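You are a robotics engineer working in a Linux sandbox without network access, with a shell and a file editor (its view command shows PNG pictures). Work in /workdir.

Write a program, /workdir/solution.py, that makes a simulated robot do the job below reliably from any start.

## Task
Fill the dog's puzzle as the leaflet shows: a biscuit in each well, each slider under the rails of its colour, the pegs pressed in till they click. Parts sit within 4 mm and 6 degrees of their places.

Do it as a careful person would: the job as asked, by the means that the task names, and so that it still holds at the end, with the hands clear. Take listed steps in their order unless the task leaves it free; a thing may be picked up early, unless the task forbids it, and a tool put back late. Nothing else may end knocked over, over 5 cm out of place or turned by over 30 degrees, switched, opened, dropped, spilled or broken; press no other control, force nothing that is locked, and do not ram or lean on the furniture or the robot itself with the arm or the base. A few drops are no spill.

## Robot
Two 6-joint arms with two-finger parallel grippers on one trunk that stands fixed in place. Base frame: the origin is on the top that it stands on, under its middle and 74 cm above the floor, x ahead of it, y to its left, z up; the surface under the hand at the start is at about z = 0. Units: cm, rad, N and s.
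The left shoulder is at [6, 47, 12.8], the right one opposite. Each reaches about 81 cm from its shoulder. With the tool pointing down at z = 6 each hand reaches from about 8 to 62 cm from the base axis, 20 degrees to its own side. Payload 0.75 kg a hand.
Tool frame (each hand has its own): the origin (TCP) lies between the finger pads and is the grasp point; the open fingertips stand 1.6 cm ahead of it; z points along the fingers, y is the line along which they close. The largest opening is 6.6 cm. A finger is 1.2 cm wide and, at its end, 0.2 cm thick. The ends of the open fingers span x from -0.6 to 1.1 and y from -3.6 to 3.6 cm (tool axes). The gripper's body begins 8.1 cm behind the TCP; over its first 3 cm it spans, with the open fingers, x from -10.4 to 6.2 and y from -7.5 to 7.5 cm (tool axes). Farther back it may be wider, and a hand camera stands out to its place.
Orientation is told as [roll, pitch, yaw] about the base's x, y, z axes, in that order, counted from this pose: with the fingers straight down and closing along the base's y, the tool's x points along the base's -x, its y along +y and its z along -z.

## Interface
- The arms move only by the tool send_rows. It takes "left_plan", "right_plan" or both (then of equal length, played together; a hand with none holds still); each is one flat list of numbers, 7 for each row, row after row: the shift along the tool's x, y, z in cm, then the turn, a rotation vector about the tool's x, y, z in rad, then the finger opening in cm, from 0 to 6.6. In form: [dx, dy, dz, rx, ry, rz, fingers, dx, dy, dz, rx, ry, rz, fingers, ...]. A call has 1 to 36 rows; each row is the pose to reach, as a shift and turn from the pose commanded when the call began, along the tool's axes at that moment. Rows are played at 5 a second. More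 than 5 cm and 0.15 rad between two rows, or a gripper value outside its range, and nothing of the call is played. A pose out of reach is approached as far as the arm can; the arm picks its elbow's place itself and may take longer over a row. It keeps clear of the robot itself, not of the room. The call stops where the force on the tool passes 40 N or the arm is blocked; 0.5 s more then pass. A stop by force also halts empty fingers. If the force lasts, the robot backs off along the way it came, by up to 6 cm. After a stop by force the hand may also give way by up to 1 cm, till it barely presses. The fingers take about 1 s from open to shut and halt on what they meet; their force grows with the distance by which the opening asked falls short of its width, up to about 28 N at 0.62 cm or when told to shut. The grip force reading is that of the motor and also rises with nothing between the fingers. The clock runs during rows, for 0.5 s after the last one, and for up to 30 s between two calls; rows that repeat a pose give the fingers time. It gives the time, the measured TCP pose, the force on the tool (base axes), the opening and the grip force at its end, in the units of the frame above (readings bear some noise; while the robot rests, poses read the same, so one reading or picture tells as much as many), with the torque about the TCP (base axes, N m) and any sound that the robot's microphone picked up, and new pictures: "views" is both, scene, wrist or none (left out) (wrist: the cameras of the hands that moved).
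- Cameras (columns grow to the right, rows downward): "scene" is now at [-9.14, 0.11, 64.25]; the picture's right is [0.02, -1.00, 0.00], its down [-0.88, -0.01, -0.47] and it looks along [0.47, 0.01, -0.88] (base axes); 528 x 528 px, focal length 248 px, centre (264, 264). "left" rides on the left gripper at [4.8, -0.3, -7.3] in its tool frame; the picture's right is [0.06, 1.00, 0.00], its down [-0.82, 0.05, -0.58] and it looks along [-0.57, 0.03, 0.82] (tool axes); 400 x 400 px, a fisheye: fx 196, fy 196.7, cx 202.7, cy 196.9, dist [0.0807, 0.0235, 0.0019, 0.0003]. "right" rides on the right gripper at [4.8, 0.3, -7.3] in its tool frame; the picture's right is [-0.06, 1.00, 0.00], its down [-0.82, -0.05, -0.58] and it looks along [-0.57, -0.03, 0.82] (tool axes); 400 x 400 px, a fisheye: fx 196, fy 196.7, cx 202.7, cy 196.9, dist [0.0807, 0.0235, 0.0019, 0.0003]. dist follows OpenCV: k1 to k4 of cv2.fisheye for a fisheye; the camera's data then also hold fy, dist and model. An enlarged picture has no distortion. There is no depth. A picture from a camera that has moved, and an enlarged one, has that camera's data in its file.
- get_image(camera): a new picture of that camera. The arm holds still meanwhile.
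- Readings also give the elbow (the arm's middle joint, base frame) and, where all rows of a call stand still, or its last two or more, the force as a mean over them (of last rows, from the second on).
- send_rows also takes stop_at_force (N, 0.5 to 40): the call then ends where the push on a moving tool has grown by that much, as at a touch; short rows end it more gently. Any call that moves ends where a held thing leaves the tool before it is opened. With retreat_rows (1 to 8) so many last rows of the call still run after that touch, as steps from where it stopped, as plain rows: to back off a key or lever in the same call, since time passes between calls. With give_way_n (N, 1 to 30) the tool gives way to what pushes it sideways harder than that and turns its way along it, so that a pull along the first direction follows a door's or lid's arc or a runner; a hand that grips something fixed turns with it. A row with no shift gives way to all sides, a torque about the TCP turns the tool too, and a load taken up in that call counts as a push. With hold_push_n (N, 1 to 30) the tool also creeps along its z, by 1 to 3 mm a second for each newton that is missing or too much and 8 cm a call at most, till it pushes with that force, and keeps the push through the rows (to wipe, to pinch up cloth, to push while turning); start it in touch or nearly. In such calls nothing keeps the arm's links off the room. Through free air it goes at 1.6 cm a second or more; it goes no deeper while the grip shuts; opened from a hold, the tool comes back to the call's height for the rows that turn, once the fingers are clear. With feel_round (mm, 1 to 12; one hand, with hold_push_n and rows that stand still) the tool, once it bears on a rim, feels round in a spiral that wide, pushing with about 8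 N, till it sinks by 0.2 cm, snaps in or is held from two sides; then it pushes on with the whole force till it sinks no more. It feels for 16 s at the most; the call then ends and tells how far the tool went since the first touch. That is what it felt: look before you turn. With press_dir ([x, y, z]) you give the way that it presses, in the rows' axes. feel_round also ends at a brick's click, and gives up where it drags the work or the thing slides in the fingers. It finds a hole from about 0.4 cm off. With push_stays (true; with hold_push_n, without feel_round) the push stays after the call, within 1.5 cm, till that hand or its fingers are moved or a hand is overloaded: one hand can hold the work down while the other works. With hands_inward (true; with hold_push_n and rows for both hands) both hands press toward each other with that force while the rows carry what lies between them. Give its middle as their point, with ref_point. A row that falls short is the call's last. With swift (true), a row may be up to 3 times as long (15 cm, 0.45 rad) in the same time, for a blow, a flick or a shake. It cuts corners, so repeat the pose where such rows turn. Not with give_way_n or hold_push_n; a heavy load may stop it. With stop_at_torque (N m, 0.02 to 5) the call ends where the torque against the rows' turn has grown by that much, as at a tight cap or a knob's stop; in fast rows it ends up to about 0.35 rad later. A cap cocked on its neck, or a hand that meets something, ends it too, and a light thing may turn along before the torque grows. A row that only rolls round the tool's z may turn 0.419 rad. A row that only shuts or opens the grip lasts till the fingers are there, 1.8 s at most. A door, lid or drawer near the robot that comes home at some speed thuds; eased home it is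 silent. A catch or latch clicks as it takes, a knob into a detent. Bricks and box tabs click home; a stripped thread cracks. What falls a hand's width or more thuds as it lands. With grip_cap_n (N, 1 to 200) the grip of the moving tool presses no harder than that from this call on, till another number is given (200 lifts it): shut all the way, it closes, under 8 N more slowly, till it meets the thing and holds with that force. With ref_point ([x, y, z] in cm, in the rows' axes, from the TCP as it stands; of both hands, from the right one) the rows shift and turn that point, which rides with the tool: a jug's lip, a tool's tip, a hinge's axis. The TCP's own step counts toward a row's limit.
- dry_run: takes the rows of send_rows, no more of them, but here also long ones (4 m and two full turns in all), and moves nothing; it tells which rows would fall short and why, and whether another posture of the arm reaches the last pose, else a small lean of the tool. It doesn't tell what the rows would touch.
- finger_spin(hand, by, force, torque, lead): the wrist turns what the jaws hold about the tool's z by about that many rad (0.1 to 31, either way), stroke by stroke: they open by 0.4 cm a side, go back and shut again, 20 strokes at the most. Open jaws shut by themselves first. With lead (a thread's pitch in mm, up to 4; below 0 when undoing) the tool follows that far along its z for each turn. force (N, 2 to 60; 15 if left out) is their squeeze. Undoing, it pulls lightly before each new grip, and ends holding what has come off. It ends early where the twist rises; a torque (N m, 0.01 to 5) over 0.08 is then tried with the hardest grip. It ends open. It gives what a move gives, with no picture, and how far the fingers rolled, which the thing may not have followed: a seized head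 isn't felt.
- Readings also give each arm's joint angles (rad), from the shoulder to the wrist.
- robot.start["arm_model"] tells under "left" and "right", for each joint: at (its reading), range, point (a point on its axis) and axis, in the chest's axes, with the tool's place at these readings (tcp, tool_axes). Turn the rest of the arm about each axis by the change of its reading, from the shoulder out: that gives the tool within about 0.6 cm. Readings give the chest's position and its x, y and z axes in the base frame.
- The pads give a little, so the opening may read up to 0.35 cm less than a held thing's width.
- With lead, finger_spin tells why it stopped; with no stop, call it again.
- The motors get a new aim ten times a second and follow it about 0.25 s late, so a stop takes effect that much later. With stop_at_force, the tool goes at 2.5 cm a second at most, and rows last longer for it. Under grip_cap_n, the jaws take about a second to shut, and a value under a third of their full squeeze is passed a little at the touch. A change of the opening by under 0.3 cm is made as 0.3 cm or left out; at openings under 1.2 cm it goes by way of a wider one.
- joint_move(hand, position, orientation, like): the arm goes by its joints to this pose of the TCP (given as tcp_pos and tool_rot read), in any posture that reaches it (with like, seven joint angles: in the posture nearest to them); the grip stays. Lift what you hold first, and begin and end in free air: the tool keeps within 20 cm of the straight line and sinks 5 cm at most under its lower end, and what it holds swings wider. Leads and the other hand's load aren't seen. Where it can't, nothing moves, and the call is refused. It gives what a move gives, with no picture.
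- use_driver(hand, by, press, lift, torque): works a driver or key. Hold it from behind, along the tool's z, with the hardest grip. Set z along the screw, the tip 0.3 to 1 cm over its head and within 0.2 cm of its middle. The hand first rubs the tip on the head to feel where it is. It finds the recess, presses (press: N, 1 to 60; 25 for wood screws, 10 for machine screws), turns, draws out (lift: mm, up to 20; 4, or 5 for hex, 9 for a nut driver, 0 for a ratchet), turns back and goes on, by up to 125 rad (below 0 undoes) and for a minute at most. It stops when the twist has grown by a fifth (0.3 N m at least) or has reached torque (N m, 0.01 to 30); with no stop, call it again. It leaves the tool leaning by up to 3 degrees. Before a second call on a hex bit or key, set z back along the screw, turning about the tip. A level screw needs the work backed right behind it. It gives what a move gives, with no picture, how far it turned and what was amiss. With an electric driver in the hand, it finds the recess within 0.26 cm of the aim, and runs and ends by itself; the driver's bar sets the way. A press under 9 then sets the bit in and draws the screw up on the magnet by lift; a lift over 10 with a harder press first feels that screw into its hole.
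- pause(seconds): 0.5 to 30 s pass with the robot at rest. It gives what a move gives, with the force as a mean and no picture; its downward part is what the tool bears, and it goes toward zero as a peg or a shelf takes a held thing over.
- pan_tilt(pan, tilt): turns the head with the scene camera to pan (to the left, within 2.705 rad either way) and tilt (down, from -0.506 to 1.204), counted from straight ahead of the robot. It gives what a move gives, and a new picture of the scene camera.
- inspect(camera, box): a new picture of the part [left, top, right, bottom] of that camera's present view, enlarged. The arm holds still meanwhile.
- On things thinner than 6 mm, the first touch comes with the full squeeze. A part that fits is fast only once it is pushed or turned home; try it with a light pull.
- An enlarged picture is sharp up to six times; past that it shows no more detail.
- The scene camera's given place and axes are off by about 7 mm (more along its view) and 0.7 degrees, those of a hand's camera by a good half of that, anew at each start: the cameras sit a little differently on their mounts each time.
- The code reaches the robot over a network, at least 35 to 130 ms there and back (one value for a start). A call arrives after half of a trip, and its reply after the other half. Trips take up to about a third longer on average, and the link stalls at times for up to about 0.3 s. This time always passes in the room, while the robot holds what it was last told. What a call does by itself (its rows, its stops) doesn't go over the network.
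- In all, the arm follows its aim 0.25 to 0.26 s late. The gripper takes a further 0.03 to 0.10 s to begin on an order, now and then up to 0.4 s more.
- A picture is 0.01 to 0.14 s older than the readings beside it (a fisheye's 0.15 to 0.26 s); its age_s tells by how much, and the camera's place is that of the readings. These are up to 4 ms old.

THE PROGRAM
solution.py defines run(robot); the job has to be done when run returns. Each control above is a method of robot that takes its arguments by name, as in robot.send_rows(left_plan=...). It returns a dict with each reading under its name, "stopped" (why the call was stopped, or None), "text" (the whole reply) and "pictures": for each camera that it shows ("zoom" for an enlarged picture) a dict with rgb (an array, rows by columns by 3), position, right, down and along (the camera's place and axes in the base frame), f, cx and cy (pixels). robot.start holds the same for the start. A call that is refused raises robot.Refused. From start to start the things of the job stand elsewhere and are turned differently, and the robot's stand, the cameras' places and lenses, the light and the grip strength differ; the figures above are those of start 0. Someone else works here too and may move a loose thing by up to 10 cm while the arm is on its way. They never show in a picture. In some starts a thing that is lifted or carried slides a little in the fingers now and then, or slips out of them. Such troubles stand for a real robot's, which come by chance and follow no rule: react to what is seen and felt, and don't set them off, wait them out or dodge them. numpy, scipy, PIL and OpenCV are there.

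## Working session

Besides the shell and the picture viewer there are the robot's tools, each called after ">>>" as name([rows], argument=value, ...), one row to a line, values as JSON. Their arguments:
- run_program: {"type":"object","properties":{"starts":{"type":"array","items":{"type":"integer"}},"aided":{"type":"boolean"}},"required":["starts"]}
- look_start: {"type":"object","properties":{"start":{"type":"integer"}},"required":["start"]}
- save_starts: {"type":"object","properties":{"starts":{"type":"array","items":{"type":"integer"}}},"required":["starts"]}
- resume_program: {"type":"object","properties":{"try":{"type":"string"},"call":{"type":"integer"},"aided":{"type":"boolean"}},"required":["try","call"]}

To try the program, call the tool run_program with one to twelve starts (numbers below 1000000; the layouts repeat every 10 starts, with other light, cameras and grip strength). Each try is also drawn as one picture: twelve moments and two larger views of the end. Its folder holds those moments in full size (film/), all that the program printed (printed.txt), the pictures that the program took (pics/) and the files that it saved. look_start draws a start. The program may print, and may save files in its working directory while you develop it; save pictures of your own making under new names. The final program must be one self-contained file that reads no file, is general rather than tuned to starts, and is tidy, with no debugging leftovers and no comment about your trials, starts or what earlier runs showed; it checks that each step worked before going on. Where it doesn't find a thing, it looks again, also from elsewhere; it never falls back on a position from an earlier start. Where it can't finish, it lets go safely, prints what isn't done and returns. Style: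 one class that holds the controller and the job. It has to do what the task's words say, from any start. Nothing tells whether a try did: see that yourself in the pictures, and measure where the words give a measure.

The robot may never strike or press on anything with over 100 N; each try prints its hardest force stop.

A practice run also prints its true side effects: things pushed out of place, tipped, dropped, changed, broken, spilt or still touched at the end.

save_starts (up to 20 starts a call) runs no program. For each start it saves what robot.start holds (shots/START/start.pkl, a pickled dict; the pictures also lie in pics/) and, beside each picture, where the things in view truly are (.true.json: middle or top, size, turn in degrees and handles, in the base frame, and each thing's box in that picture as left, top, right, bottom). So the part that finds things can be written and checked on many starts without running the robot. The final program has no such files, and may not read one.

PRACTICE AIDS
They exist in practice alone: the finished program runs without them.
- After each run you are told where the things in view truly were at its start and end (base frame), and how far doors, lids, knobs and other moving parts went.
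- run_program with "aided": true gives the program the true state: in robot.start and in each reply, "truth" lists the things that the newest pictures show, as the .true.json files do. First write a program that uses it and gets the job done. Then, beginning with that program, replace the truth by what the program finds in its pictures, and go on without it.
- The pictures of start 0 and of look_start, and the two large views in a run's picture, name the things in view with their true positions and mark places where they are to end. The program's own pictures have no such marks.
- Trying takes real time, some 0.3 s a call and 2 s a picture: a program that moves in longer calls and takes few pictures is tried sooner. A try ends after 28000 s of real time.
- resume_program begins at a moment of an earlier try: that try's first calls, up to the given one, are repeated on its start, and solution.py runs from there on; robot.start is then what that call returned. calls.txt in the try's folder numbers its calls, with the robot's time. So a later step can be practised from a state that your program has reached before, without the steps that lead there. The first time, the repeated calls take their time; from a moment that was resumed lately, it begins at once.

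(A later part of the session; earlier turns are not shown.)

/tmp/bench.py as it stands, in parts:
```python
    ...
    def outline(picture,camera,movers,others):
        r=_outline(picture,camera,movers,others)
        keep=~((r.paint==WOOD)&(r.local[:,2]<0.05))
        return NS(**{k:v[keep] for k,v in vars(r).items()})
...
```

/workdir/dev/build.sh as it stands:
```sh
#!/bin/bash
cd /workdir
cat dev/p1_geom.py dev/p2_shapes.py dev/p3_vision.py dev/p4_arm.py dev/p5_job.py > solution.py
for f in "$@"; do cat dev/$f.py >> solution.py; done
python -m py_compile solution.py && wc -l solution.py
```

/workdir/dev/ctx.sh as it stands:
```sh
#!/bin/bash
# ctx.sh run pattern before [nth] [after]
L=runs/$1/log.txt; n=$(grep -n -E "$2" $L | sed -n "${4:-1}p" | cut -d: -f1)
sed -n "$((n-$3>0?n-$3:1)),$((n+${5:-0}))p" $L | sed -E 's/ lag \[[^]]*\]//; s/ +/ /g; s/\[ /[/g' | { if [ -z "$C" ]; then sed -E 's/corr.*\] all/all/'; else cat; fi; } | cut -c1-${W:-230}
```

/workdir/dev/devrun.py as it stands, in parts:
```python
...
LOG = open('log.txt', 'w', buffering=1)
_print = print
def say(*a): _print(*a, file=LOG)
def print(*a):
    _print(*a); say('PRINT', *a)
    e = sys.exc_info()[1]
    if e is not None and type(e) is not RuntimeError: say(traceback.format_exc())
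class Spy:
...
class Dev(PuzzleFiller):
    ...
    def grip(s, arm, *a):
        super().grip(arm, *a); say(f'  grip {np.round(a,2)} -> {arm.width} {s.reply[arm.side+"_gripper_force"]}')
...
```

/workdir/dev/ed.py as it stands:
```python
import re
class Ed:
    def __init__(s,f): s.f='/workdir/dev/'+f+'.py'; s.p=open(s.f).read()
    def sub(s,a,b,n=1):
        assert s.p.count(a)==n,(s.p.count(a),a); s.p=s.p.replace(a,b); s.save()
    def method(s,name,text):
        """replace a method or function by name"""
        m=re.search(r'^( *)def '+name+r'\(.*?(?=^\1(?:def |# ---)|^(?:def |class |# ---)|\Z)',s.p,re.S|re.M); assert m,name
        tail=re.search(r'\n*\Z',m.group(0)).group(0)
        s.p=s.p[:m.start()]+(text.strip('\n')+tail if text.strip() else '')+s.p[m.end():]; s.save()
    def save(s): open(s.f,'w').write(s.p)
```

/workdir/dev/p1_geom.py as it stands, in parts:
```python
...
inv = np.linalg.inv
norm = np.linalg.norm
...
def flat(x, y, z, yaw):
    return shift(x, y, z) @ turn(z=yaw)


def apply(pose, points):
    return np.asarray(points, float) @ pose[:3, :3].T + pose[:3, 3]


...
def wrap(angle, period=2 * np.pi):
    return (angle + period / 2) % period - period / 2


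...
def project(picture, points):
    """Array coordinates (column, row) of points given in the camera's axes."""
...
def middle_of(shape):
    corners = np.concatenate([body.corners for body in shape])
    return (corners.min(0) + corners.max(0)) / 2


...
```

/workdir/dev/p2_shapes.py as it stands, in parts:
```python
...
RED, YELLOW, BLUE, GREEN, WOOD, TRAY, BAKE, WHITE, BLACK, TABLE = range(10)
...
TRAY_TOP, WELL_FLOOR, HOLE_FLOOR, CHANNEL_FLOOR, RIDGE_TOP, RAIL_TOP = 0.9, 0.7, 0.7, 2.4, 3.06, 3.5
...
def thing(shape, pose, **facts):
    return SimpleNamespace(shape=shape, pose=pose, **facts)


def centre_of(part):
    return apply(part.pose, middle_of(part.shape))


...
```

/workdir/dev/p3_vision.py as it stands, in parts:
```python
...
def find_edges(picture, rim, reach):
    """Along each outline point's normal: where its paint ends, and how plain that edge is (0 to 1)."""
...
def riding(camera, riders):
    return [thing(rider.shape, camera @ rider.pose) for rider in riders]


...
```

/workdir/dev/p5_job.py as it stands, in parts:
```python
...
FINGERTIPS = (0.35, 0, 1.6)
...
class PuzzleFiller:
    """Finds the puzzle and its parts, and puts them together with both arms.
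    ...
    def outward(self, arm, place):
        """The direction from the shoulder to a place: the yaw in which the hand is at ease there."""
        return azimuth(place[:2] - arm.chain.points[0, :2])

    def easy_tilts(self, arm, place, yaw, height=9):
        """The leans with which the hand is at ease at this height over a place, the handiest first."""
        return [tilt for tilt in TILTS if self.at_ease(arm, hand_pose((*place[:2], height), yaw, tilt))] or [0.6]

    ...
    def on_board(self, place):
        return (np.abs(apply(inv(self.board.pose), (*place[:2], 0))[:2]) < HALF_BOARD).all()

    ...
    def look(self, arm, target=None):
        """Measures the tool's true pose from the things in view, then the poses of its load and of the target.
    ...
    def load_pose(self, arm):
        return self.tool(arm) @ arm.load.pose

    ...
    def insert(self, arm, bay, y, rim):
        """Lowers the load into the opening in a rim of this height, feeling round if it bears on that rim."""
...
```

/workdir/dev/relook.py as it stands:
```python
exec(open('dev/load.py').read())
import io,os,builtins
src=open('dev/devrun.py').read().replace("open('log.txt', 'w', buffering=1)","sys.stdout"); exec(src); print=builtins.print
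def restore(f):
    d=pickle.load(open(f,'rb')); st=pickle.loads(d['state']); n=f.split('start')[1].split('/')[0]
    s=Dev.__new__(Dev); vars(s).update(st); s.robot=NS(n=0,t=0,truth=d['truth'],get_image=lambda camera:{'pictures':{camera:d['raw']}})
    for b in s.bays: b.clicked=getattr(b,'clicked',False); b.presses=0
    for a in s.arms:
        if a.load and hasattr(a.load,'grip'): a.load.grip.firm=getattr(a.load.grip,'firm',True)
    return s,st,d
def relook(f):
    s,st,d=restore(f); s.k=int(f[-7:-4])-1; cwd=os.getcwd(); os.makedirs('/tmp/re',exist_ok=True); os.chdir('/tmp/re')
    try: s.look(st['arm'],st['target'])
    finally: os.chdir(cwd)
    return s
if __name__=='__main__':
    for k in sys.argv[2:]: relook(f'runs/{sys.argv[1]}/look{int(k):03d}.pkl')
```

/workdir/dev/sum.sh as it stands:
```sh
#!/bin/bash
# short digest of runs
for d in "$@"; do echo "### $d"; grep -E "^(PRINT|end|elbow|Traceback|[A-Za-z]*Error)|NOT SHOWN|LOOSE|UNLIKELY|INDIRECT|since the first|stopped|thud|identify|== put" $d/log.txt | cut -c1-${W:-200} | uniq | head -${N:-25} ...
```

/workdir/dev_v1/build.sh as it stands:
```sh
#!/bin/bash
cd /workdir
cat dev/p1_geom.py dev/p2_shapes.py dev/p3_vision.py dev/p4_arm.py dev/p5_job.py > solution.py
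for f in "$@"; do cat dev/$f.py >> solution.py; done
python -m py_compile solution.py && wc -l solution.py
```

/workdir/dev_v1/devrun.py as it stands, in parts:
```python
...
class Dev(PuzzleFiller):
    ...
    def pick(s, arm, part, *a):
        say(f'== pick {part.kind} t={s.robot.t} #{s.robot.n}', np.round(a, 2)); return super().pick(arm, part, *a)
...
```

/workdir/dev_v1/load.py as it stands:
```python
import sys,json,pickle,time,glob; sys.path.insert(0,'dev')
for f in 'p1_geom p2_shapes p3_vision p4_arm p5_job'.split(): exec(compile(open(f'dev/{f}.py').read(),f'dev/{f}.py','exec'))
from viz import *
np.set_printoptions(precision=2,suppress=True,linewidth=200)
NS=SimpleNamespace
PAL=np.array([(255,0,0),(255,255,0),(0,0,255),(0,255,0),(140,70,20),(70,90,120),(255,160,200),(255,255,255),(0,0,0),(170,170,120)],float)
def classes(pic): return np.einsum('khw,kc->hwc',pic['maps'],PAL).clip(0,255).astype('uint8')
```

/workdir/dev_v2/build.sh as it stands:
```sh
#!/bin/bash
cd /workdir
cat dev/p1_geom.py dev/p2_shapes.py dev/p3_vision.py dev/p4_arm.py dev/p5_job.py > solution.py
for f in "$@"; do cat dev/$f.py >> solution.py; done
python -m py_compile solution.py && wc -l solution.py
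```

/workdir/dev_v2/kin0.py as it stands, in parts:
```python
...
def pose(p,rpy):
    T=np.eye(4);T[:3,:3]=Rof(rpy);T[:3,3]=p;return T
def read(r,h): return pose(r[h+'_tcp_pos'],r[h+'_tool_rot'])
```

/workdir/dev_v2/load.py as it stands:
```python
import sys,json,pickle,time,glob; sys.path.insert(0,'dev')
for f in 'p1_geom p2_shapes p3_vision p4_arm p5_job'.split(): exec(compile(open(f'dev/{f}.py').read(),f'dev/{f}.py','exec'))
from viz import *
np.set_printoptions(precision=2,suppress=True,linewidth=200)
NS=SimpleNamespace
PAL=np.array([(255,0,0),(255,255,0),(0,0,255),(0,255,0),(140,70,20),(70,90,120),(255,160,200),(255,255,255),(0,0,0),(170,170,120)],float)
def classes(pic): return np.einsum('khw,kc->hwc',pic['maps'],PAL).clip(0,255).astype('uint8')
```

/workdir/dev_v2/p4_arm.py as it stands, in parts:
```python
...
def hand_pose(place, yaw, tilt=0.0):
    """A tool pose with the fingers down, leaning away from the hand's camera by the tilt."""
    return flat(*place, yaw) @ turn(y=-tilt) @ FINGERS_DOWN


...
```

```bash
cd /workdir; sed -i 's/    for a in s.arms:/    for a in getattr(s,"arms",[]):/' dev/relook.py; python /tmp/bench.py A | cut -c1-1200; cat > /tmp/c.py <<'E'
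exec(open('dev/relook.py').read().split("if __name__")[0])
ims=[]
for f in sys.argv[1:]:
    s,st,d=restore(f'runs/{f.split(":")[0]}/look{int(f.split(":")[1]):03d}.pkl'); arm,t=st['arm'],st['target']
    PuzzleFiller.look(s,arm,t); v=s.view
    if t is None: t=thing(arm.load.shape,s.load_pose(arm)); bl=[b for b in v.blinds if b.shape is not t.shape]
    else: bl=v.blinds
    rim=outline(v.picture,v.camera,[t],riding(v.camera,bl)); e,pl=find_edges(v.picture,rim,2.5)
    c=np.clip(project(v.picture,apply(inv(v.camera),centre_of(t))).astype(int)-(85,95),0,230)
    im=cv2.resize((255*(d['raw']['rgb'][c[1]:c[1]+170,c[0]:c[0]+170]/255)**.7).astype('uint8'),None,fx=4,fy=4,interpolation=cv2.INTER_CUBIC)
    for q,p in zip(rim.pixel,pl): cv2.circle(im,tuple(((q-c+.5)*4).astype(int).tolist()),2,(0,255,0) if p>.25 else (255,0,255),-1)
    ims.append(im)
cv2.imwrite('/tmp/a.png',np.hstack(ims)[...,::-1])
E
python /tmp/c.py 018_start9:49 016_start14:64
```

```text
Traceback (most recent call last):
  File "/tmp/bench.py", line 18, in <module>
    before=s.tool(arm); PuzzleFiller.look(s,arm,t); found=s.last_look[1]
                        ~~~~~~~~~~~~~~~~~^^^^^^^^^
  File "dev/p5_job.py", line 477, in look
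    self.measure_target(target)
    ~~~~~~~~~~~~~~~~~~~^^^^^^^^
  File "dev/p5_job.py", line 518, in measure_target
    bay = self.bay_for(part)
  File "dev/p5_job.py", line 273, in bay_for
    return next((bay for bay in bays if norm(self.misfit(part, bay)[:2]) < 2), bays[0])
                                                                               ~~~~^^^
IndexError: list index out of range
```

View /tmp/a.png

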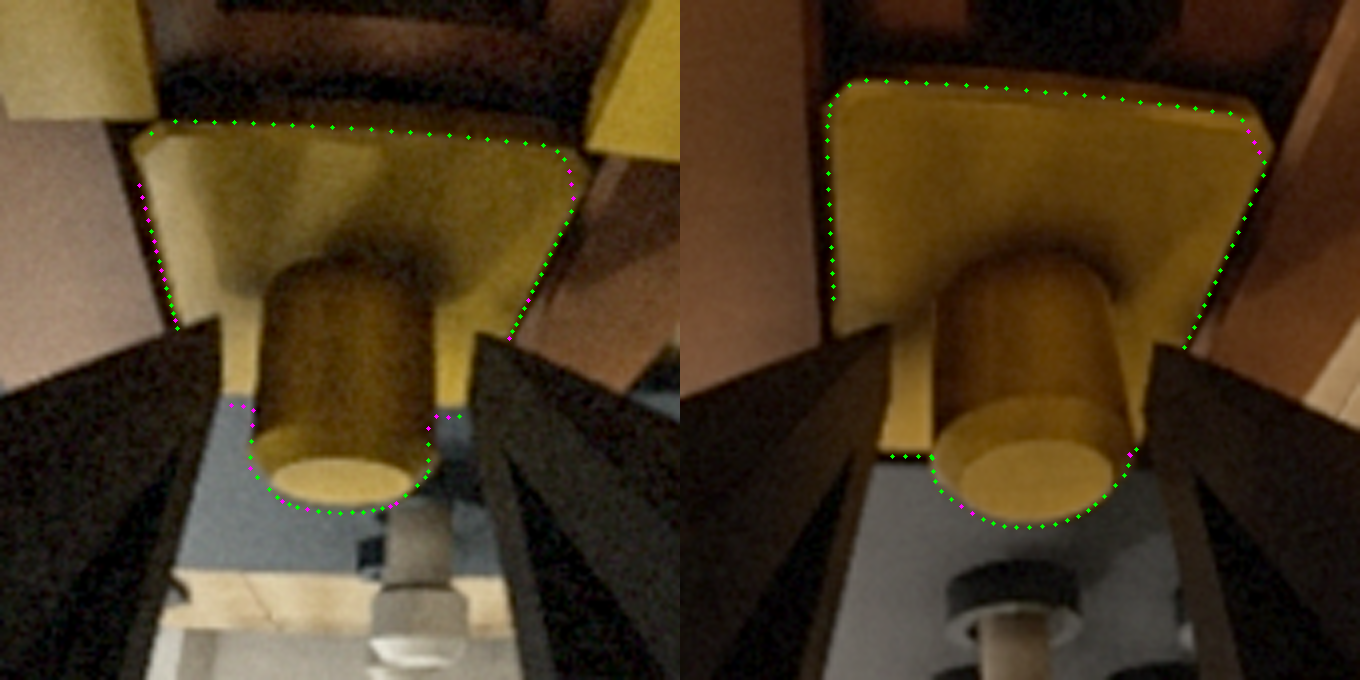

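```bash
cd /workdir; cat > /tmp/bench.py <<'E'
exec(open('dev/relook.py').read().split("if __name__")[0])
w=float(sys.argv[1]); kinds=sys.argv[2].split(',')
_outline=outline
def outline(picture,camera,movers,others):
    r=_outline(picture,camera,movers,others)
    if len(r.weight): r.weight=np.where((r.local[:,2]<0.16)&(r.paint!=WOOD),w*r.weight,r.weight)
    return r
out=[]
for f in sorted(glob.glob('runs/01[468]*/look*.pkl')):
    k=f[-7:-4]
    if '018_start9' in f and k>'056' or '016_start3/' in f and k>'022' or '016_start9' in f and k>'034' or '014_start9' in f and k>'044': continue
    s,st,d=restore(f); arm,t=st['arm'],st['target']
    if t is None and not(arm.load and hasattr(arm.load,'taken')): continue
    part=t or arm.load
    if part.kind not in kinds: continue
    part.bay=None
    PuzzleFiller.look(s,arm,t); pose=t.pose if t else s.load_pose(arm)
    T=d['truth']; bd=[x for x in T if 'dog' in x['name']]; c=[x for x in T if part.kind in x['name'] and 'board' not in x['name']]
    if not bd or not c or not s.on_board(pose[:3,3]): 
        if c and t: 
            x=min(c,key=lambda x:norm(np.array(x['centre'])-centre_of(t))); out.append((f[5:-4],part.kind+' tray',np.r_[0,0,centre_of(t)[2]-x['centre'][2]],part.share,np.degrees(np.arccos(pose[2,2]))))
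        continue
    tb=flat(*bd[0]['centre'][:2],0,wrap(np.radians(bd[0]['yaw']+90),np.pi))
    want=apply(inv(s.board.pose)@pose,middle_of(part.shape)); x=min(c,key=lambda x:norm(apply(inv(tb),x['centre'])-want))
    out.append((f[5:-4],part.kind+(' bay' if t else ' held'),want-apply(inv(tb),x['centre']),part.share,np.degrees(np.arccos(min(1,pose[2,2])))-x['tilt']))
for k in sorted({o[1] for o in out}):
    O=[o for o in out if o[1]==k]; e=np.array([o[2] for o in O]); print(w,k,len(e),'mean',e.mean(0),'rms',np.sqrt((e**2).mean(0)),'share',np.percentile([o[3] for o in O],[0,10,50]),'tilt rms',np.sqrt(np.mean([o[4]**2 for o in O])).round(1))
print([(o[0],o[1],o[2].round(2).tolist()) for o in out if norm(o[2][:2])>.28])
E
export OMP_NUM_THREADS=1 OPENBLAS_NUM_THREADS=1; for m in 1 0.2; do python /tmp/bench.py $m slider,peg,biscuit > /tmp/o$m 2>&1 & done; wait; cat /tmp/o1 /tmp/o0.2 | cut -c1-1000
```

```text
  UNLIKELY slider
  UNLIKELY slider
  LOOSE FIT [-0.03  0.01  0.16] [-0.5 -4.4  0.3]
1.0 biscuit bay 27 mean [ 0.01 -0.04 -0.06] rms [0.07 0.06 0.06] share [0.71 0.77 0.84] tilt rms 0.0
1.0 biscuit held 16 mean [-0.    0.01 -0.13] rms [0.06 0.05 0.14] share [0.83 0.84 0.91] tilt rms 2.3
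1.0 biscuit tray 58 mean [ 0.    0.   -0.11] rms [0.   0.   0.13] share [0.67 0.91 0.95] tilt rms 1.9
1.0 peg bay 18 mean [-0.01 -0.02  0.09] rms [0.06 0.04 0.12] share [0.91 0.93 0.96] tilt rms 0.8
1.0 peg held 8 mean [-0.01  0.03 -0.01] rms [0.04 0.05 0.03] share [0.81 0.81 0.85] tilt rms 1.1
1.0 peg tray 24 mean [0.   0.   0.01] rms [0.   0.   0.16] share [0.71 0.88 0.95] tilt rms 1.9
1.0 slider bay 41 mean [-0.02 -0.04 -0.01] rms [0.07 0.1  0.02] share [0.63 0.8  0.91] tilt rms 0.2
1.0 slider held 38 mean [-0.04 -0.09 -0.07] rms [0.07 0.19 0.16] share [0.1  0.57 0.75] tilt rms 1.5
1.0 slider tray 38 mean [ 0.    0.   -0.02] rms [0.   0.   0.08] share [0.76 0.92 0.97] tilt rms 0.7
[('016_start14/look064', 'slider bay', [-0.13, -0.31, 0.0]), ('018_start3/look055', 'slider held', [-0.01, -0.41, -0.32]), ('018_start3/look056', 'slider held', [-0.03, -0.38, -0.3]), ('018_start9/look049', 'slider bay', [-0.06, -0.39, 0.0]), ('018_start9/look050', 'slider held', [0.0, -0.61, -0.14]), ('018_start9/look051', 'slider held', [0.02, -0.52, -0.07])]
  UNLIKELY slider
  UNLIKELY slider
  UNLIKELY slider
  LOOSE FIT [-0.03  0.01  0.16] [-0.5 -4.4  0.3]
0.2 biscuit bay 27 mean [ 0.01 -0.04 -0.06] rms [0.07 0.06 0.06] share [0.78 0.86 0.9 ] tilt rms 0.0
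0.2 biscuit held 16 mean [-0.    0.01 -0.13] rms [0.06 0.05 0.14] share [0.78 0.78 0.88] tilt rms 2.3
0.2 biscuit tray 58 mean [ 0.    0.   -0.08] rms [0.   0.   0.11] share [0.74 0.91 0.94] tilt rms 1.9
0.2 peg bay 18 mean [-0.01 -0.02  0.08] rms [0.06 0.04 0.11] share [0.91 0.93 0.96] tilt rms 0.8
0.2 peg held 8 mean [-0.01  0.04 -0.02] rms [0.04 0.06 0.04] share [0.76 0.76 0.81] tilt rms 1.2
0.2 peg tray 24 mean [0. 0. 0.] rms [0.   0.   0.18] share [0.56 0.87 0.93] tilt rms 0.9
0.2 slider bay 41 mean [-0.03 -0.02  0.  ] rms [0.07 0.07 0.04] share [0.68 0.78 0.88] tilt rms 0.3
0.2 slider held 38 mean [-0.04 -0.1  -0.07] rms [0.07 0.19 0.15] share [0.05 0.54 0.69] tilt rms 1.4
0.2 slider tray 38 mean [ 0.    0.   -0.02] rms [0.   0.   0.07] share [0.78 0.95 0.97] tilt rms 0.6
[('018_start3/look045', 'slider held', [-0.05, -0.3, -0.09]), ('018_start3/look051', 'slider held', [0.04, -0.39, -0.26]), ('018_start3/look056', 'slider held', [-0.03, -0.38, -0.3]), ('018_start9/look050', 'slider held', [0.01, -0.45, -0.1]), ('018_start9/look051', 'slider held', [0.02, -0.51, -0.07])]
```

```bash
cd /workdir; python - <<'E'
import sys; sys.path.insert(0,'/workdir/dev')
from ed import Ed
e=Ed('p3_vision')
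e.sub('''            rim &= (body.paint != WOOD) | (point[:, 2] > 0.05)  # the puzzle's foot blends into its shadow
''','')
e.sub('''    weight = np.clip(norm(along, axis=1) / 5, 0.05, 1.0)
''','''    foot = (local[:, 2] < 0.16) & (paint != WHITE) & (paint != BLACK)  # such an edge blends into its shadow
    weight = np.clip(norm(along, axis=1) / 5, 0.05, 1.0) * np.where(foot, 0.2 * (paint != WOOD), 1)
''')
E
dev/build.sh devrun
```

```text
1526 solution.py
```

>>> run_program(starts=[9,12,15,26], aided=true)

```text
start 9: the program ran to its end; ended at 488 s after 350 calls; force stops 0; side effects: none; picture: runs/019_start9/film.png
truly, at the start (base frame, cm): dog puzzle board middle [22.7, -5.4, 1.7], turned -94.0 degrees; bone biscuit middle [19.9, -24.9, 1.6], turned 5.0 degrees; red slider middle [20.0, 16.9, 2.4], turned -90.0 degrees; bone biscuit middle [19.9, -29.8, 1.6], turned -5.0 degrees; yellow slider middle [20.0, 26.5, 2.4], turned -90.0 degrees; bone biscuit middle [19.9, -34.7, 1.6], turned 5.0 degrees; blue slider middle [29.0, 16.9, 2.4], turned -90.0 degrees; bone biscuit middle [19.9, -39.6, 1.6], turned -5.0 degrees; green slider middle [29.0, 26.5, 2.4], turned -90.0 degrees; locking peg middle [27.7, -28.2, 3.5], turned -90.0 degrees; locking peg middle [27.7, -36.2, 3.5], turned -90.0 degrees; locking peg middle [34.2, -28.2, 3.5], turned -90.0 degrees; locking peg middle [34.2, -36.2, 3.5], turned -90.0 degrees; leaflet middle [53.4, -42.6, 13.3], turned -93.0 degrees; slider board middle [24.5, 21.7, 0.5], turned -90.0 degrees; biscuit board middle [26.7, -32.2, 1.1], turned -90.0 degrees
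truly, at the end (base frame, cm): dog puzzle board middle [22.5, -4.9, 1.7], turned -95.0 degrees; red slider middle [26.8, -1.6, 3.9], turned -95.0 degrees; yellow slider middle [26.1, -8.8, 3.9], turned 85.0 degrees; blue slider middle [18.8, -1.0, 3.9], turned -95.0 degrees; green slider middle [18.2, -8.1, 3.9], turned -95.0 degrees; locking peg middle [27.1, 2.5, 3.3], turned -45.0 degrees; locking peg middle [25.8, -13.0, 3.4], turned -30.0 degrees; locking peg middle [19.2, 3.1, 3.3], turned -37.0 degrees; locking peg middle [17.9, -12.3, 3.3], turned -26.0 degrees; biscuit board middle [26.7, -32.2, 1.1], turned -90.0 degrees; leaflet middle [53.4, -42.6, 13.3], turned -93.0 degrees; slider board middle [24.5, 21.7, 0.5], turned -90.0 degrees
The puzzle is filled.

start 12: the program ran to its end; ended at 515 s after 392 calls; force stops 0; side effects: none; picture: runs/019_start12/film.png
truly, at the start (base frame, cm): dog puzzle board middle [25.5, 0.5, 1.7], turned -96.0 degrees; bone biscuit middle [20.1, -19.9, 1.6], turned -2.0 degrees; red slider middle [20.0, 21.9, 2.4], turned -90.0 degrees; bone biscuit middle [19.5, -24.7, 1.6], turned -12.0 degrees; yellow slider middle [20.0, 31.5, 2.4], turned -90.0 degrees; bone biscuit middle [19.0, -29.6, 1.6], turned -2.0 degrees; blue slider middle [29.0, 21.9, 2.4], turned -90.0 degrees; bone biscuit middle [18.4, -34.5, 1.6], turned -12.0 degrees; green slider middle [29.0, 31.5, 2.4], turned -90.0 degrees; locking peg middle [27.5, -24.0, 3.5], turned -97.0 degrees; locking peg middle [26.5, -32.0, 3.5], turned -97.0 degrees; locking peg middle [33.9, -24.8, 3.5], turned -97.0 degrees; locking peg middle [33.0, -32.7, 3.5], turned -97.0 degrees; biscuit board middle [26.0, -27.9, 1.1],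 turned -97.0 degrees; slider board middle [24.5, 26.7, 0.5], turned -90.0 degrees; leaflet middle [52.8, -39.2, 13.3], turned -88.0 degrees
truly, at the end (base frame, cm): dog puzzle board middle [25.4, 0.9, 1.7], turned -95.0 degrees; red slider middle [29.7, 4.2, 3.9], turned -95.0 degrees; yellow slider middle [29.1, -3.0, 3.9], turned -95.0 degrees; blue slider middle [21.8, 4.9, 3.9], turned -95.0 degrees; green slider middle [21.2, -2.3, 3.9], turned -95.0 degrees; locking peg middle [30.1, 8.2, 3.3], turned -60.0 degrees; locking peg middle [28.7, -7.1, 3.3], turned -47.0 degrees; locking peg middle [22.1, 9.0, 3.3], turned -50.0 degrees; locking peg middle [20.8, -6.5, 3.4], turned -39.0 degrees; biscuit board middle [26.0, -27.9, 1.1], turned -97.0 degrees; leaflet middle [52.8, -39.2, 13.3], turned -88.0 degrees; slider board middle [24.5, 26.7, 0.5], turned -90.0 degrees
Trouble: the fingers didn't get the biscuit
The puzzle is filled.

start 15: the program ran to its end; ended at 479 s after 334 calls; force stops 0; side effects: none; picture: runs/019_start15/film.png
truly, at the start (base frame, cm): dog puzzle board middle [20.0, 0.3, 1.7], turned -88.0 degrees; bone biscuit middle [21.0, -20.2, 1.6], turned 0.0 degrees; red slider middle [18.4, 23.1, 2.4], turned -97.0 degrees; bone biscuit middle [20.6, -25.1, 1.6], turned -10.0 degrees; yellow slider middle [19.6, 32.6, 2.4], turned -97.0 degrees; bone biscuit middle [20.2, -30.0, 1.6], turned 0.0 degrees; blue slider middle [27.3, 22.0, 2.4], turned -97.0 degrees; bone biscuit middle [19.8, -34.9, 1.6], turned -10.0 degrees; green slider middle [28.5, 31.5, 2.4], turned -97.0 degrees; locking peg middle [28.5, -24.2, 3.5], turned -95.0 degrees; locking peg middle [27.9, -32.1, 3.5], turned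 -95.0 degrees; locking peg middle [35.0, -24.7, 3.5], turned -95.0 degrees; locking peg middle [34.3, -32.7, 3.5], turned -95.0 degrees; leaflet middle [55.4, -39.1, 13.3], turned -87.0 degrees; biscuit board middle [27.2, -28.1, 1.1], turned -95.0 degrees; slider board middle [23.5, 27.3, 0.5], turned -97.0 degrees
truly, at the end (base frame, cm): dog puzzle board middle [19.9, 0.5, 1.7], turned -88.0 degrees; red slider middle [23.8, 4.2, 3.9], turned -88.0 degrees; yellow slider middle [24.0, -3.0, 3.9], turned -88.0 degrees; blue slider middle [15.9, 4.0, 3.9], turned -88.0 degrees; green slider middle [16.0, -3.2, 3.9], turned -88.0 degrees; locking peg middle [23.7, 8.4, 3.3], turned -50.0 degrees; locking peg middle [24.1, -7.1, 3.3], turned -36.0 degrees; locking peg middle [15.7, 8.1, 3.3], turned -39.0 degrees; locking peg middle [16.2, -7.3, 3.3], turned -31.0 degrees; biscuit board middle [27.2, -28.1, 1.1], turned -95.0 degrees; slider board middle [23.5, 27.3, 0.5], turned -97.0 degrees; leaflet middle [55.4, -39.1, 13.3], turned -87.0 degrees
The puzzle is filled.

start 26: the program ran to its end; ended at 511 s after 360 calls; force stops 0; side effects: none; picture: runs/019_start26/film.png
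truly, at the start (base frame, cm): dog puzzle board middle [20.2, -0.2, 1.7], turned -81.0 degrees; bone biscuit middle [20.9, -20.0, 1.6], turned -3.0 degrees; red slider middle [20.0, 21.9, 2.4], turned -90.0 degrees; bone biscuit middle [20.3, -24.9, 1.6], turned -13.0 degrees; yellow slider middle [20.0, 31.5, 2.4], turned -90.0 degrees; bone biscuit middle [19.6, -29.7, 1.6], turned -3.0 degrees; blue slider middle [29.0, 21.9, 2.4], turned -90.0 degrees; bone biscuit middle [18.9, -34.6, 1.6], turned -13.0 degrees; green slider middle [29.0, 31.5, 2.4], turned -90.0 degrees; locking peg middle [28.2, -24.4, 3.5], turned -98.0 degrees; locking peg middle [27.1, -32.3, 3.5], turned -98.0 degrees; locking peg middle [34.7, -25.2, 3.5], turned -98.0 degrees; locking peg middle [33.6, -33.2, 3.5], turned -98.0 degrees; biscuit board middle [26.7, -28.2, 1.1], turned -98.0 degrees; slider board middle [24.5, 26.7, 0.5], turned -90.0 degrees; leaflet middle [55.8, -39.5, 13.3], turned -88.0 degrees
truly, at the end (base frame, cm): dog puzzle board middle [20.2, 0.1, 1.7], turned -81.0 degrees; red slider middle [23.6, 4.3, 3.9], turned -81.0 degrees; yellow slider middle [24.7, -2.9, 3.9], turned -81.0 degrees; blue slider middle [15.7, 3.0, 3.9], turned -81.0 degrees; green slider middle [16.8, -4.1, 3.9], turned -81.0 degrees; locking peg middle [22.9, 8.3, 3.3], turned -41.0 degrees; locking peg middle [25.3, -6.9, 3.3], turned -32.0 degrees; locking peg middle [15.0, 7.1, 3.3], turned -35.0 degrees; locking peg middle [17.5, -8.2, 3.3], turned -25.0 degrees; biscuit board middle [26.5, -28.3, 1.1], turned -98.0 degrees; slider board middle [24.5, 26.7, 0.5], turned -90.0 degrees; leaflet middle [55.8, -39.5, 13.3], turned -88.0 degrees
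Trouble: the biscuit isn't where it was
The puzzle is filled.
```

```bash
cd /workdir; dev/sum.sh runs/019*
```

```text
### runs/019_start12
PRINT Trouble: the fingers didn't get the biscuit
PRINT The puzzle is filled.
elbow max y 51.19
end 392 calls 95 pictures 515.2 s; real 521 cpu 31
snaps 4 wall 60.75
### runs/019_start15
  #240 t=341.1 send_rows {'stopped': 'stopped in row 3 (right hand): it sank and bears again, or is held from two sides; the commanded pose is now the measured one', 'the right tool went since the fir
  #267 t=383.7 send_rows {'stopped': 'stopped in row 3 (right hand): it sank and bears again, or is held from two sides; the commanded pose is now the measured one', 'the right tool went since the fir
  NOT SHOWN slider [4.  3.6 2.4] yaw 0.0 lean [0. 0.]
PRINT The puzzle is filled.
elbow max y 53.09
end 334 calls 95 pictures 478.6 s; real 499 cpu 30
snaps 4 wall 60.75
### runs/019_start26
PRINT Trouble: the biscuit isn't where it was
  #268 t=373.9 send_rows {'stopped': 'stopped in row 3 (right hand): it sank and bears again, or is held from two sides; the commanded pose is now the measured one', 'the right tool went since the fir
  #299 t=421.1 send_rows {'stopped': 'stopped in row 3 (right hand): it sank and bears again, or is held from two sides; the commanded pose is now the measured one', 'the right tool went since the fir
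PRINT The puzzle is filled.
elbow max y 51.5
end 360 calls 95 pictures 511.0 s; real 529 cpu 31
snaps 4 wall 61.5
### runs/019_start9
  #335 t=469.0 send_rows {'stopped': 'stopped in row 3 (right hand): it sank and bears again, or is held from two sides; the commanded pose is now the measured one', 'the right tool went since the fir
PRINT The puzzle is filled.
elbow max y 48.6
end 350 calls 92 pictures 487.7 s; real 518 cpu 28
snaps 4 wall 55.75
```

```bash
cd /workdir; W=210 dev/ctx.sh 019_start12 "didn't get" 11 1 7; echo; W=210 dev/ctx.sh 019_start26 "isn't where" 6 1 6; echo; W=210 dev/ctx.sh 019_start15 "NOT SHOWN" 0 1 6
```

```text
 grip [1.61] -> 1.62 0.1
 move #65 r to [3.83 -3.33 7.84] off [-0.07 -0.04 -0.15] [-0. 0.2 0.3] F [0. 0. -3.]
look 18 #66 right all 0.84/350 brd 0.84 | biscuit 0.91 at [3.77 -3.64 0.7 ] yaw 0.2 lean [0. 0.] | est-true [0.07 -0. -0.06] z [0.7, 2.0] tyaw 0 tilt 0
 move #67 r to [-3.45 -35.53 10. ] off [0.09 0.19 0.23] [0.2 -0.2 0. ] F [2. 3. 2.]
look 19 #68 right all 0.74/125 brd 0.68 | biscuit 0.95 at [-3.45 -35.5 0.85] yaw 84.4 lean [-0.2 -0.2] | est-true [-0.04 0.05 -0.11] z [0.9, 2.2] tyaw 84 tilt 0
== pick biscuit t=106.5 #82 direct z-axis [-0.33 0.07 -0.94] y-axis [0.2 0.98 0. ] open 2.16 room 0.64
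 move #83 r to [-2.57 -35.58 4.85] off [0.03 0.12 0.05] [0.3 -0.4 0.1] F [1. 0. 2.]
look 20 #84 right all 0.54/10 brd 0.00 | biscuit 0.97 at [-3.45 -35.48 0.88] yaw 84.1 lean [-0.1 -0.1] | est-true [-0.05 0.06 -0.08] z [0.9, 2.2] tyaw 84 tilt 0
 settle 1 left [0.01 0.04 -0.11] [0. 0.5 0. ]
 move #86 r to [-2.58 -35.57 2.89] off [-0.05 -0.05 -0.03] [-0. -0. 0.2] F [1. 0. 2.]
 grip [0. 6.] -> 1.5 6.0
PRINT Trouble: the fingers didn't get the biscuit
 grip [2.] -> 2.0 0.0
 move #89 r to [8.95 -40.28 23.92] off [0.25 -0.07 0.05] [0. -0.2 -0.2] F [0. 0. -3.]
 command #90 moved [-0.14 0.08 -0.12] in 0.8s F [3. 1. 2.]
survey 21 #93 board [25.77 0.02] -6.2 wall 60.75 seated 3 b 0.56 [-3.4 -35.6 0.9] | s0 0.90 [-7.6 20.7 0.9] | s1 0.86 [-8.6 30.2 0.9] | s2 0.83 [1.3 21.6 0.9] | s3 0.84 [0.3 31.1 0.9] | p 0.75 [4.4 -32.2 0.9] |
 move #94 r to [-3.41 -35.55 10. ] off [-0.16 0.15 -0.05] [0.3 0. 0. ] F [2. 1. 1.]
look 22 #95 right all 0.73/124 brd 0.67 | biscuit 0.94 at [-3.41 -35.51 0.85] yaw 83.0 lean [-0.1 -0.2] | est-true [-0.01 0.04 -0.11] z [0.9, 2.2] tyaw 83 tilt 0
== pick biscuit t=127.3 #113 direct z-axis [-0.25 0.06 -0.97] y-axis [-0.23 -0.97 -0. ] open 2.16 room 3.05

look 8 #36 right all 0.71/464 brd 0.71 | biscuit 0.89 at [4.01 3.6 0.7 ] yaw 0.9 lean [0. 0.] | est-true [-0.01 -0.02 -0.06] z [0.7, 2.0] tyaw 1 tilt 0
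 move #37 r to [-3.97 -24.4 10. ] off [0.05 0.08 0.11] [0.2 -0.2 -0.1] F [2. 4. 0.]
look 9 #38 right all 0.82/201 brd 0.75 | biscuit 0.90 at [-3.94 -24.38 0.9 ] yaw 68.2 lean [0.1 -0. ] | est-true [-0.17 0.03 -0.06] z [0.9, 2.2] tyaw 68 tilt 0
== pick biscuit t=54.0 #39 direct z-axis [0. -0. -1.] y-axis [0.21 0.98 0. ] open 2.16 room 1.95
 move #40 r to [-3.61 -24.51 5.12] off [0.11 0.05 0.09] [0.2 -0.1 -0.2] F [0. 1. 2.]
look 10 #41 right all 0.71/75 brd 0.00 | biscuit 0.00 at [-3.94 -24.38 0.9 ] yaw 68.2 lean [0.1 -0. ] | est-true [1.27 4.66 -0.06] z [0.9, 2.2] tyaw 78 tilt 0
PRINT Trouble: the biscuit isn't where it was
 move #42 r to [3.12 -41.02 24.11] off [-0.06 0.04 0.12] [-0.1 0.1 0.3] F [0. 0. -3.]
 command #43 moved [0.07 -0.02 -0.02] in 0.9s F [0. 0. 4.]
survey 11 #46 board [21.01 -0.3 ] 9.6 wall 61.25 seated 1 b 0.40 [-5.4 -29. 0.9] | b 0.38 [-6.8 -33.7 0.9] | b 0.37 [0.5 -26.9 0.9] | s0 0.89 [3.3 21.9 0.9] | s1 0.83 [4.9 31.4 0.9] | s2 0.87 [12.3 20.4 0.9] | 
 move #47 r to [0.51 -26.93 10. ] off [-0.09 -0.09 0.17] [-0. -0.2 0.4] F [0. 0. 2.]
look 12 #48 right all 0.84/184 brd 0.69 | biscuit 0.91 at [0.52 -26.89 0.88] yaw 67.6 lean [-0. -0.1] | est-true [-0.18 0.05 -0.08] z [0.9, 2.2] tyaw 68 tilt 0
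== pick biscuit t=69.1 #53 direct z-axis [0.25 -0.06 -0.97] y-axis [0.22 0.98 0. ] open 2.16 room 0.33

 NOT SHOWN slider [4. 3.6 2.4] yaw 0.0 lean [0. 0.]
survey 81 #327 board [20.33 0.06] 1.1 wall 60.75 seated 11 s0 0.57 [3.5 3.6 2.4]
 move #328 l to [3.49 3.57 10. ] off [0.09 -0.1 -0.08] [0.1 -0.2 0.3] F [-2. 6. -1.]
look 82 #329 left all 0.84/357 brd 0.84 | slider 0.83 at [4. 3.5 2.4] yaw 0.0 lean [0. 0.] | est-true [-0.03 -0.06 0. ] z [2.4, 5.4] tyaw 0 tilt 0
 move #330 l to [11.14 39.32 24.19] off [0.03 -0.07 0.28] [-0. -0.8 -0.1] F [4. -2. 1.]
 command #331 moved [0.03 0.09 -0.17] in 0.7s F [1. -1. 1.]
survey 83 #334 board [20.33 0.06] 1.1 wall 60.75 seated 12 
```

```bash
cd /workdir; cp -r dev dev_v3; python - <<'E'
import sys; sys.path.insert(0,'/workdir/dev')
from ed import Ed
e=Ed('p5_job')
e.sub("height=0.62, pad=FINGERTIPS,","height=0.92, pad=(0.32, 0, 1.3),")
e.sub("point[2] = max(point[2], WELL_FLOOR + 0.85)","point[2] = max(point[2], WELL_FLOOR + 1.15)")
e.method('over','''
    def over(self, arm, place, height, swivel=0.0):
        """An easy pose of the tool at this height over a place."""
        yaw = self.outward(arm, place) + swivel
        return hand_pose((*place[:2], height), yaw, self.easy_tilts(arm, place, yaw, height)[0])
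''')
e.sub('''        self.travel(arm, self.over(arm, place, 10))
''','''        again = self.misses_at(place) % 3
        self.misses.append(place)
        self.travel(arm, self.over(arm, place, 10 + 2 * again, (0, 0.5, -0.5)[again]))
''')
e.sub('''            self.misses.append(place)
            raise RuntimeError(f"the {part.kind} isn't where it was seen")''','''            raise RuntimeError(f"the {part.kind} isn't where it was seen")''')
e.sub("0.75 ** sum(norm((place - miss)[:2]) < 2.5 for miss in self.misses)","0.8 ** self.misses_at(place)")
e.sub('''    def open_bays(self, kind):
''','''    def misses_at(self, place):
        """How often the hand went to take a part at this place in vain."""
        return sum(norm((place - miss)[:2]) < 2.5 for miss in self.misses)

    def open_bays(self, kind):
''')
e.sub('''            self.pick(arm, part, grip)
            if grip.direct:''','''            self.pick(arm, part, grip)
            self.misses.pop()
            if grip.direct:''')
e.sub("arm = self.arms[0 if apply(inv(self.board.pose), centre_of(part))[1] > 0 else 1]","arm = self.arms[0 if centre_of(part)[1] > 0 else 1]")
E
cat > dev/xdrop.py <<'E'


class Dropper(Dev):
    plan_of = None
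    def place(s, arm, part, bay):
        n = s.count[part.kind] = s.count.get(part.kind, -1) + 1
        s.armed = n in s.when[part.kind]
        try: super().place(arm, part, bay)
        finally: s.armed = False
    def travel(s, arm, goal):
        s.fire = bool(getattr(s, 'armed', False) and arm.load); s.armed = False
        try: super().travel(arm, goal)
        finally: s.fire = False
    def send(s, arm, poses, **o):
        if getattr(s, 'fire', False):
            s.fire = False; k = s.rng.integers(1, len(poses) + 1)
            super().send(arm, poses[:k]); load, arm.load = arm.load, None
            arm.opening = min(6.6, arm.width + .8); super().send(arm, [arm.aim] * 2); arm.opening = 0; arm.load = load
            say(f'== DROP {load.kind} #{s.robot.n} at', apply(inv(s.board.pose), s.load_pose(arm)[:3, 3]))
            poses = poses[k - 1:] + [poses[-1]] * 4
        return super().send(arm, poses, **o)
def run(robot):
    spy = Spy(robot); t0 = time.time(); s = Dropper(spy)
    s.rng = np.random.default_rng(int(abs(robot.start['pictures']['scene']['position'][0]) * 1e4) + SEED); s.count = {}
    s.when = {k: set(s.rng.choice(5, n, replace=False)) for k, n in DROPS.items()}
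    try: s.run()
    except Exception: say(traceback.format_exc()); _print(traceback.format_exc()[-300:])
    say('end', spy.n, 'calls', spy.pics, 'pictures', spy.t, 's; real', round(time.time() - t0), 'cpu', round(time.process_time()))
    pickle.dump(spy.calls, open('calls.pkl', 'wb'))
SEED = 0
DROPS = dict(biscuit=2, slider=2, peg=2)
E
sed -i 's/|== put/|== put|== DROP/; s/since the first|stopped/held up/' dev/sum.sh; sed -i 's/^_print = print/_print = print\nQUIET = True/; s/    _print(\*a); say(.PRINT., \*a)/    say("PRINT", *a)\n    if not (QUIET and a[0] == "Trouble:"): _print(*a)/' dev/devrun.py; dev/build.sh devrun xdrop
```

```text
1565 solution.py
```

>>> run_program(starts=[0,1,4,8], aided=true)

```text
start 0: the program ran to its end; ended at 235 s after 140 calls; force stops 0; side effects: none; picture: runs/020_start0/film.png
truly, at the start (base frame, cm): dog puzzle board middle [20.5, -0.9, 1.7], turned -84.0 degrees; bone biscuit middle [19.9, -19.9, 1.6], turned 1.0 degrees; red slider middle [20.0, 21.9, 2.4], turned -90.0 degrees; bone biscuit middle [19.6, -24.8, 1.6], turned -9.0 degrees; yellow slider middle [20.0, 31.5, 2.4], turned -90.0 degrees; bone biscuit middle [19.2, -29.7, 1.6], turned 1.0 degrees; blue slider middle [29.0, 21.9, 2.4], turned -90.0 degrees; bone biscuit middle [18.9, -34.6, 1.6], turned -9.0 degrees; green slider middle [29.0, 31.5, 2.4], turned -90.0 degrees; locking peg middle [27.4, -23.7, 3.5], turned -94.0 degrees; locking peg middle [26.9, -31.7, 3.5], turned -94.0 degrees; locking peg middle [33.9, -24.2, 3.5], turned -94.0 degrees; locking peg middle [33.4, -32.2, 3.5], turned -94.0 degrees; slider board middle [24.5, 26.7, 0.5], turned -90.0 degrees; leaflet middle [49.4, -38.9, 13.3], turned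 -89.0 degrees; biscuit board middle [26.2, -27.7, 1.1], turned -94.0 degrees
truly, at the end (base frame, cm): dog puzzle board middle [20.5, -0.9, 1.7], turned -84.0 degrees; bone biscuit middle [24.2, 3.1, 1.4], turned 97.0 degrees; red slider middle [20.0, 21.9, 2.4], turned -90.0 degrees; bone biscuit middle [16.3, 2.1, 1.4], turned 97.0 degrees; yellow slider middle [20.0, 31.5, 2.4], turned -90.0 degrees; bone biscuit middle [24.7, -4.1, 1.4], turned 96.0 degrees; blue slider middle [29.0, 21.9, 2.4], turned -90.0 degrees; bone biscuit middle [16.9, -4.7, 1.4], turned 96.0 degrees; green slider middle [29.0, 31.5, 2.4], turned -90.0 degrees; locking peg middle [27.4, -23.7, 3.5], turned -94.0 degrees; locking peg middle [26.9, -31.7, 3.5], turned -94.0 degrees; locking peg middle [33.9, -24.2, 3.5], turned -94.0 degrees; locking peg middle [33.4, -32.2, 3.5], turned -94.0 degrees; leaflet middle [49.4, -38.9, 13.3], turned -89.0 degrees; biscuit board middle [26.2, -27.7, 1.1], turned -94.0 degrees; slider board middle [24.5, 26.7, 0.5], turned -90.0 degrees
Not done: 1 of the biscuits.
Not done: 4 of the sliders.
Not done: 4 of the pegs.

start 1: the program ran to its end; ended at 796 s after 526 calls; force stops 0; side effects: none; picture: runs/020_start1/film.png
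truly, at the start (base frame, cm): dog puzzle board middle [20.7, 0.8, 1.7], turned -85.0 degrees; bone biscuit middle [19.1, -19.6, 1.6], turned 5.0 degrees; red slider middle [20.0, 21.9, 2.4], turned -90.0 degrees; bone biscuit middle [19.1, -24.5, 1.6], turned -5.0 degrees; yellow slider middle [20.0, 31.5, 2.4], turned -90.0 degrees; bone biscuit middle [19.1, -29.4, 1.6], turned 5.0 degrees; blue slider middle [29.0, 21.9, 2.4], turned -90.0 degrees; bone biscuit middle [19.2, -34.3, 1.6], turned -5.0 degrees; green slider middle [29.0, 31.5, 2.4], turned -90.0 degrees; locking peg middle [26.9, -22.9, 3.5], turned -90.0 degrees; locking peg middle [27.0, -30.9, 3.5], turned -90.0 degrees; locking peg middle [33.4, -22.8, 3.5], turned -90.0 degrees; locking peg middle [33.5, -30.8, 3.5], turned -90.0 degrees; biscuit board middle [25.9, -26.9, 1.1], turned -90.0 degrees; leaflet middle [51.1, -39.6, 13.3], turned -93.0 degrees; slider board middle [24.5, 26.7, 0.5], turned -90.0 degrees
truly, at the end (base frame, cm): dog puzzle board middle [20.6, 1.3, 1.7], turned -85.0 degrees; red slider middle [24.2, 5.2, 3.9], turned -85.0 degrees; yellow slider middle [24.8, -2.0, 3.9], turned -85.0 degrees; blue slider middle [16.3, 4.5, 3.9], turned -85.0 degrees; green slider middle [16.9, -2.7, 3.9], turned -85.0 degrees; locking peg middle [23.9, 9.3, 3.3], turned -93.0 degrees; locking peg middle [25.2, -6.1, 3.3], turned -33.0 degrees; locking peg middle [15.9, 8.6, 3.3], turned 62.0 degrees; locking peg middle [17.2, -6.7, 3.3], turned -27.0 degrees; leaflet middle [51.1, -39.6, 13.3], turned -93.0 degrees; biscuit board middle [25.8, -26.9, 1.1], turned -90.0 degrees; slider board middle [24.5, 26.7, 0.5], turned -90.0 degrees
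The puzzle is filled.

start 4: the program ran to its end; ended at 241 s after 158 calls; force stops 0; side effects: none; picture: runs/020_start4/film.png
truly, at the start (base frame, cm): dog puzzle board middle [25.3, -0.1, 1.7], turned -95.0 degrees; bone biscuit middle [21.3, -20.1, 1.6], turned -1.0 degrees; red slider middle [20.0, 21.9, 2.4], turned -90.0 degrees; bone biscuit middle [20.7, -25.0, 1.6], turned -11.0 degrees; yellow slider middle [20.0, 31.5, 2.4], turned -90.0 degrees; bone biscuit middle [20.2, -29.9, 1.6], turned -1.0 degrees; blue slider middle [29.0, 21.9, 2.4], turned -90.0 degrees; bone biscuit middle [19.7, -34.7, 1.6], turned -11.0 degrees; green slider middle [29.0, 31.5, 2.4], turned -90.0 degrees; locking peg middle [28.7, -24.2, 3.5], turned -96.0 degrees; locking peg middle [27.8, -32.2, 3.5], turned -96.0 degrees; locking peg middle [35.1, -24.9, 3.5], turned -96.0 degrees; locking peg middle [34.3, -32.9, 3.5], turned -96.0 degrees; slider board middle [24.5, 26.7, 0.5], turned -90.0 degrees; biscuit board middle [27.2, -28.1, 1.1], turned -96.0 degrees; leaflet middle [52.9, -39.1, 13.3], turned -97.0 degrees
truly, at the end (base frame, cm): dog puzzle board middle [19.7, -1.9, 1.7], turned -93.0 degrees; bone biscuit middle [23.6, 1.6, 1.4], turned 88.0 degrees; red slider middle [20.0, 21.9, 2.4], turned -90.0 degrees; bone biscuit middle [15.9, 1.8, 1.4], turned 88.0 degrees; yellow slider middle [20.0, 31.5, 2.4], turned -90.0 degrees; bone biscuit middle [23.6, -5.7, 1.4], turned 87.0 degrees; blue slider middle [29.0, 21.9, 2.4], turned -90.0 degrees; bone biscuit middle [15.6, -5.3, 1.4], turned 87.0 degrees; green slider middle [29.0, 31.5, 2.4], turned -90.0 degrees; locking peg middle [28.7, -24.2, 3.5], turned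 -96.0 degrees; locking peg middle [27.8, -32.2, 3.5], turned -96.0 degrees; locking peg middle [35.1, -24.9, 3.5], turned -96.0 degrees; locking peg middle [34.3, -32.9, 3.5], turned -96.0 degrees; biscuit board middle [27.2, -28.1, 1.1], turned -96.0 degrees; leaflet middle [52.9, -39.1, 13.3], turned -97.0 degrees; slider board middle [24.5, 26.7, 0.5], turned -90.0 degrees
Not done: 1 of the biscuits.
Not done: 4 of the sliders.
Not done: 4 of the pegs.

start 8: the program ran to its end; ended at 851 s after 577 calls; force stops 0; side effects: none; picture: runs/020_start8/film.png
truly, at the start (base frame, cm): dog puzzle board middle [21.5, 0.3, 1.7], turned -96.0 degrees; bone biscuit middle [18.5, -20.5, 1.6], turned 8.0 degrees; red slider middle [19.1, 22.9, 2.4], turned -94.0 degrees; bone biscuit middle [18.7, -25.4, 1.6], turned -2.0 degrees; yellow slider middle [19.8, 32.4, 2.4], turned -94.0 degrees; bone biscuit middle [18.9, -30.3, 1.6], turned 8.0 degrees; blue slider middle [28.1, 22.2, 2.4], turned -94.0 degrees; bone biscuit middle [19.1, -35.2, 1.6], turned -2.0 degrees; green slider middle [28.8, 31.8, 2.4], turned -94.0 degrees; locking peg middle [26.4, -23.4, 3.5], turned -87.0 degrees; locking peg middle [26.8, -31.4, 3.5], turned -87.0 degrees; locking peg middle [32.9, -23.2, 3.5], turned -87.0 degrees; locking peg middle [33.3, -31.1, 3.5], turned -87.0 degrees; leaflet middle [51.8, -37.9, 13.3], turned -84.0 degrees; biscuit board middle [25.6, -27.5, 1.1], turned -87.0 degrees; slider board middle [23.9, 27.3, 0.5], turned -94.0 degrees
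truly, at the end (base frame, cm): dog puzzle board middle [21.5, 0.2, 1.7], turned -96.0 degrees; bone biscuit middle [25.4, 3.6, 1.3], turned 85.0 degrees; red slider middle [19.1, 22.9, 2.4], turned -94.0 degrees; bone biscuit middle [25.8, 3.4, 2.6], turned 81.0 degrees; yellow slider middle [19.8, 32.4, 2.4], turned -94.0 degrees; bone biscuit middle [26.0, 3.7, 3.8], turned 85.0 degrees; blue slider middle [28.1, 22.2, 2.4], turned -94.0 degrees; bone biscuit middle [17.8, 4.1, 1.4], turned 85.0 degrees; green slider middle [28.8, 31.8, 2.4], turned -94.0 degrees; locking peg middle [26.4, -23.4, 3.5], turned -87.0 degrees; locking peg middle [26.8, -31.4, 3.5], turned -87.0 degrees; locking peg middle [32.9, -23.2, 3.5], turned -87.0 degrees; locking peg middle [33.3, -31.1, 3.5], turned -87.0 degrees; leaflet middle [51.8, -37.9, 13.3], turned -84.0 degrees; biscuit board middle [25.6, -27.5, 1.1], turned -87.0 degrees; slider board middle [23.9, 27.3, 0.5], turned -94.0 degrees
Not done: 2 of the biscuits.
Not done: 4 of the sliders.
Not done: 4 of the pegs.
```

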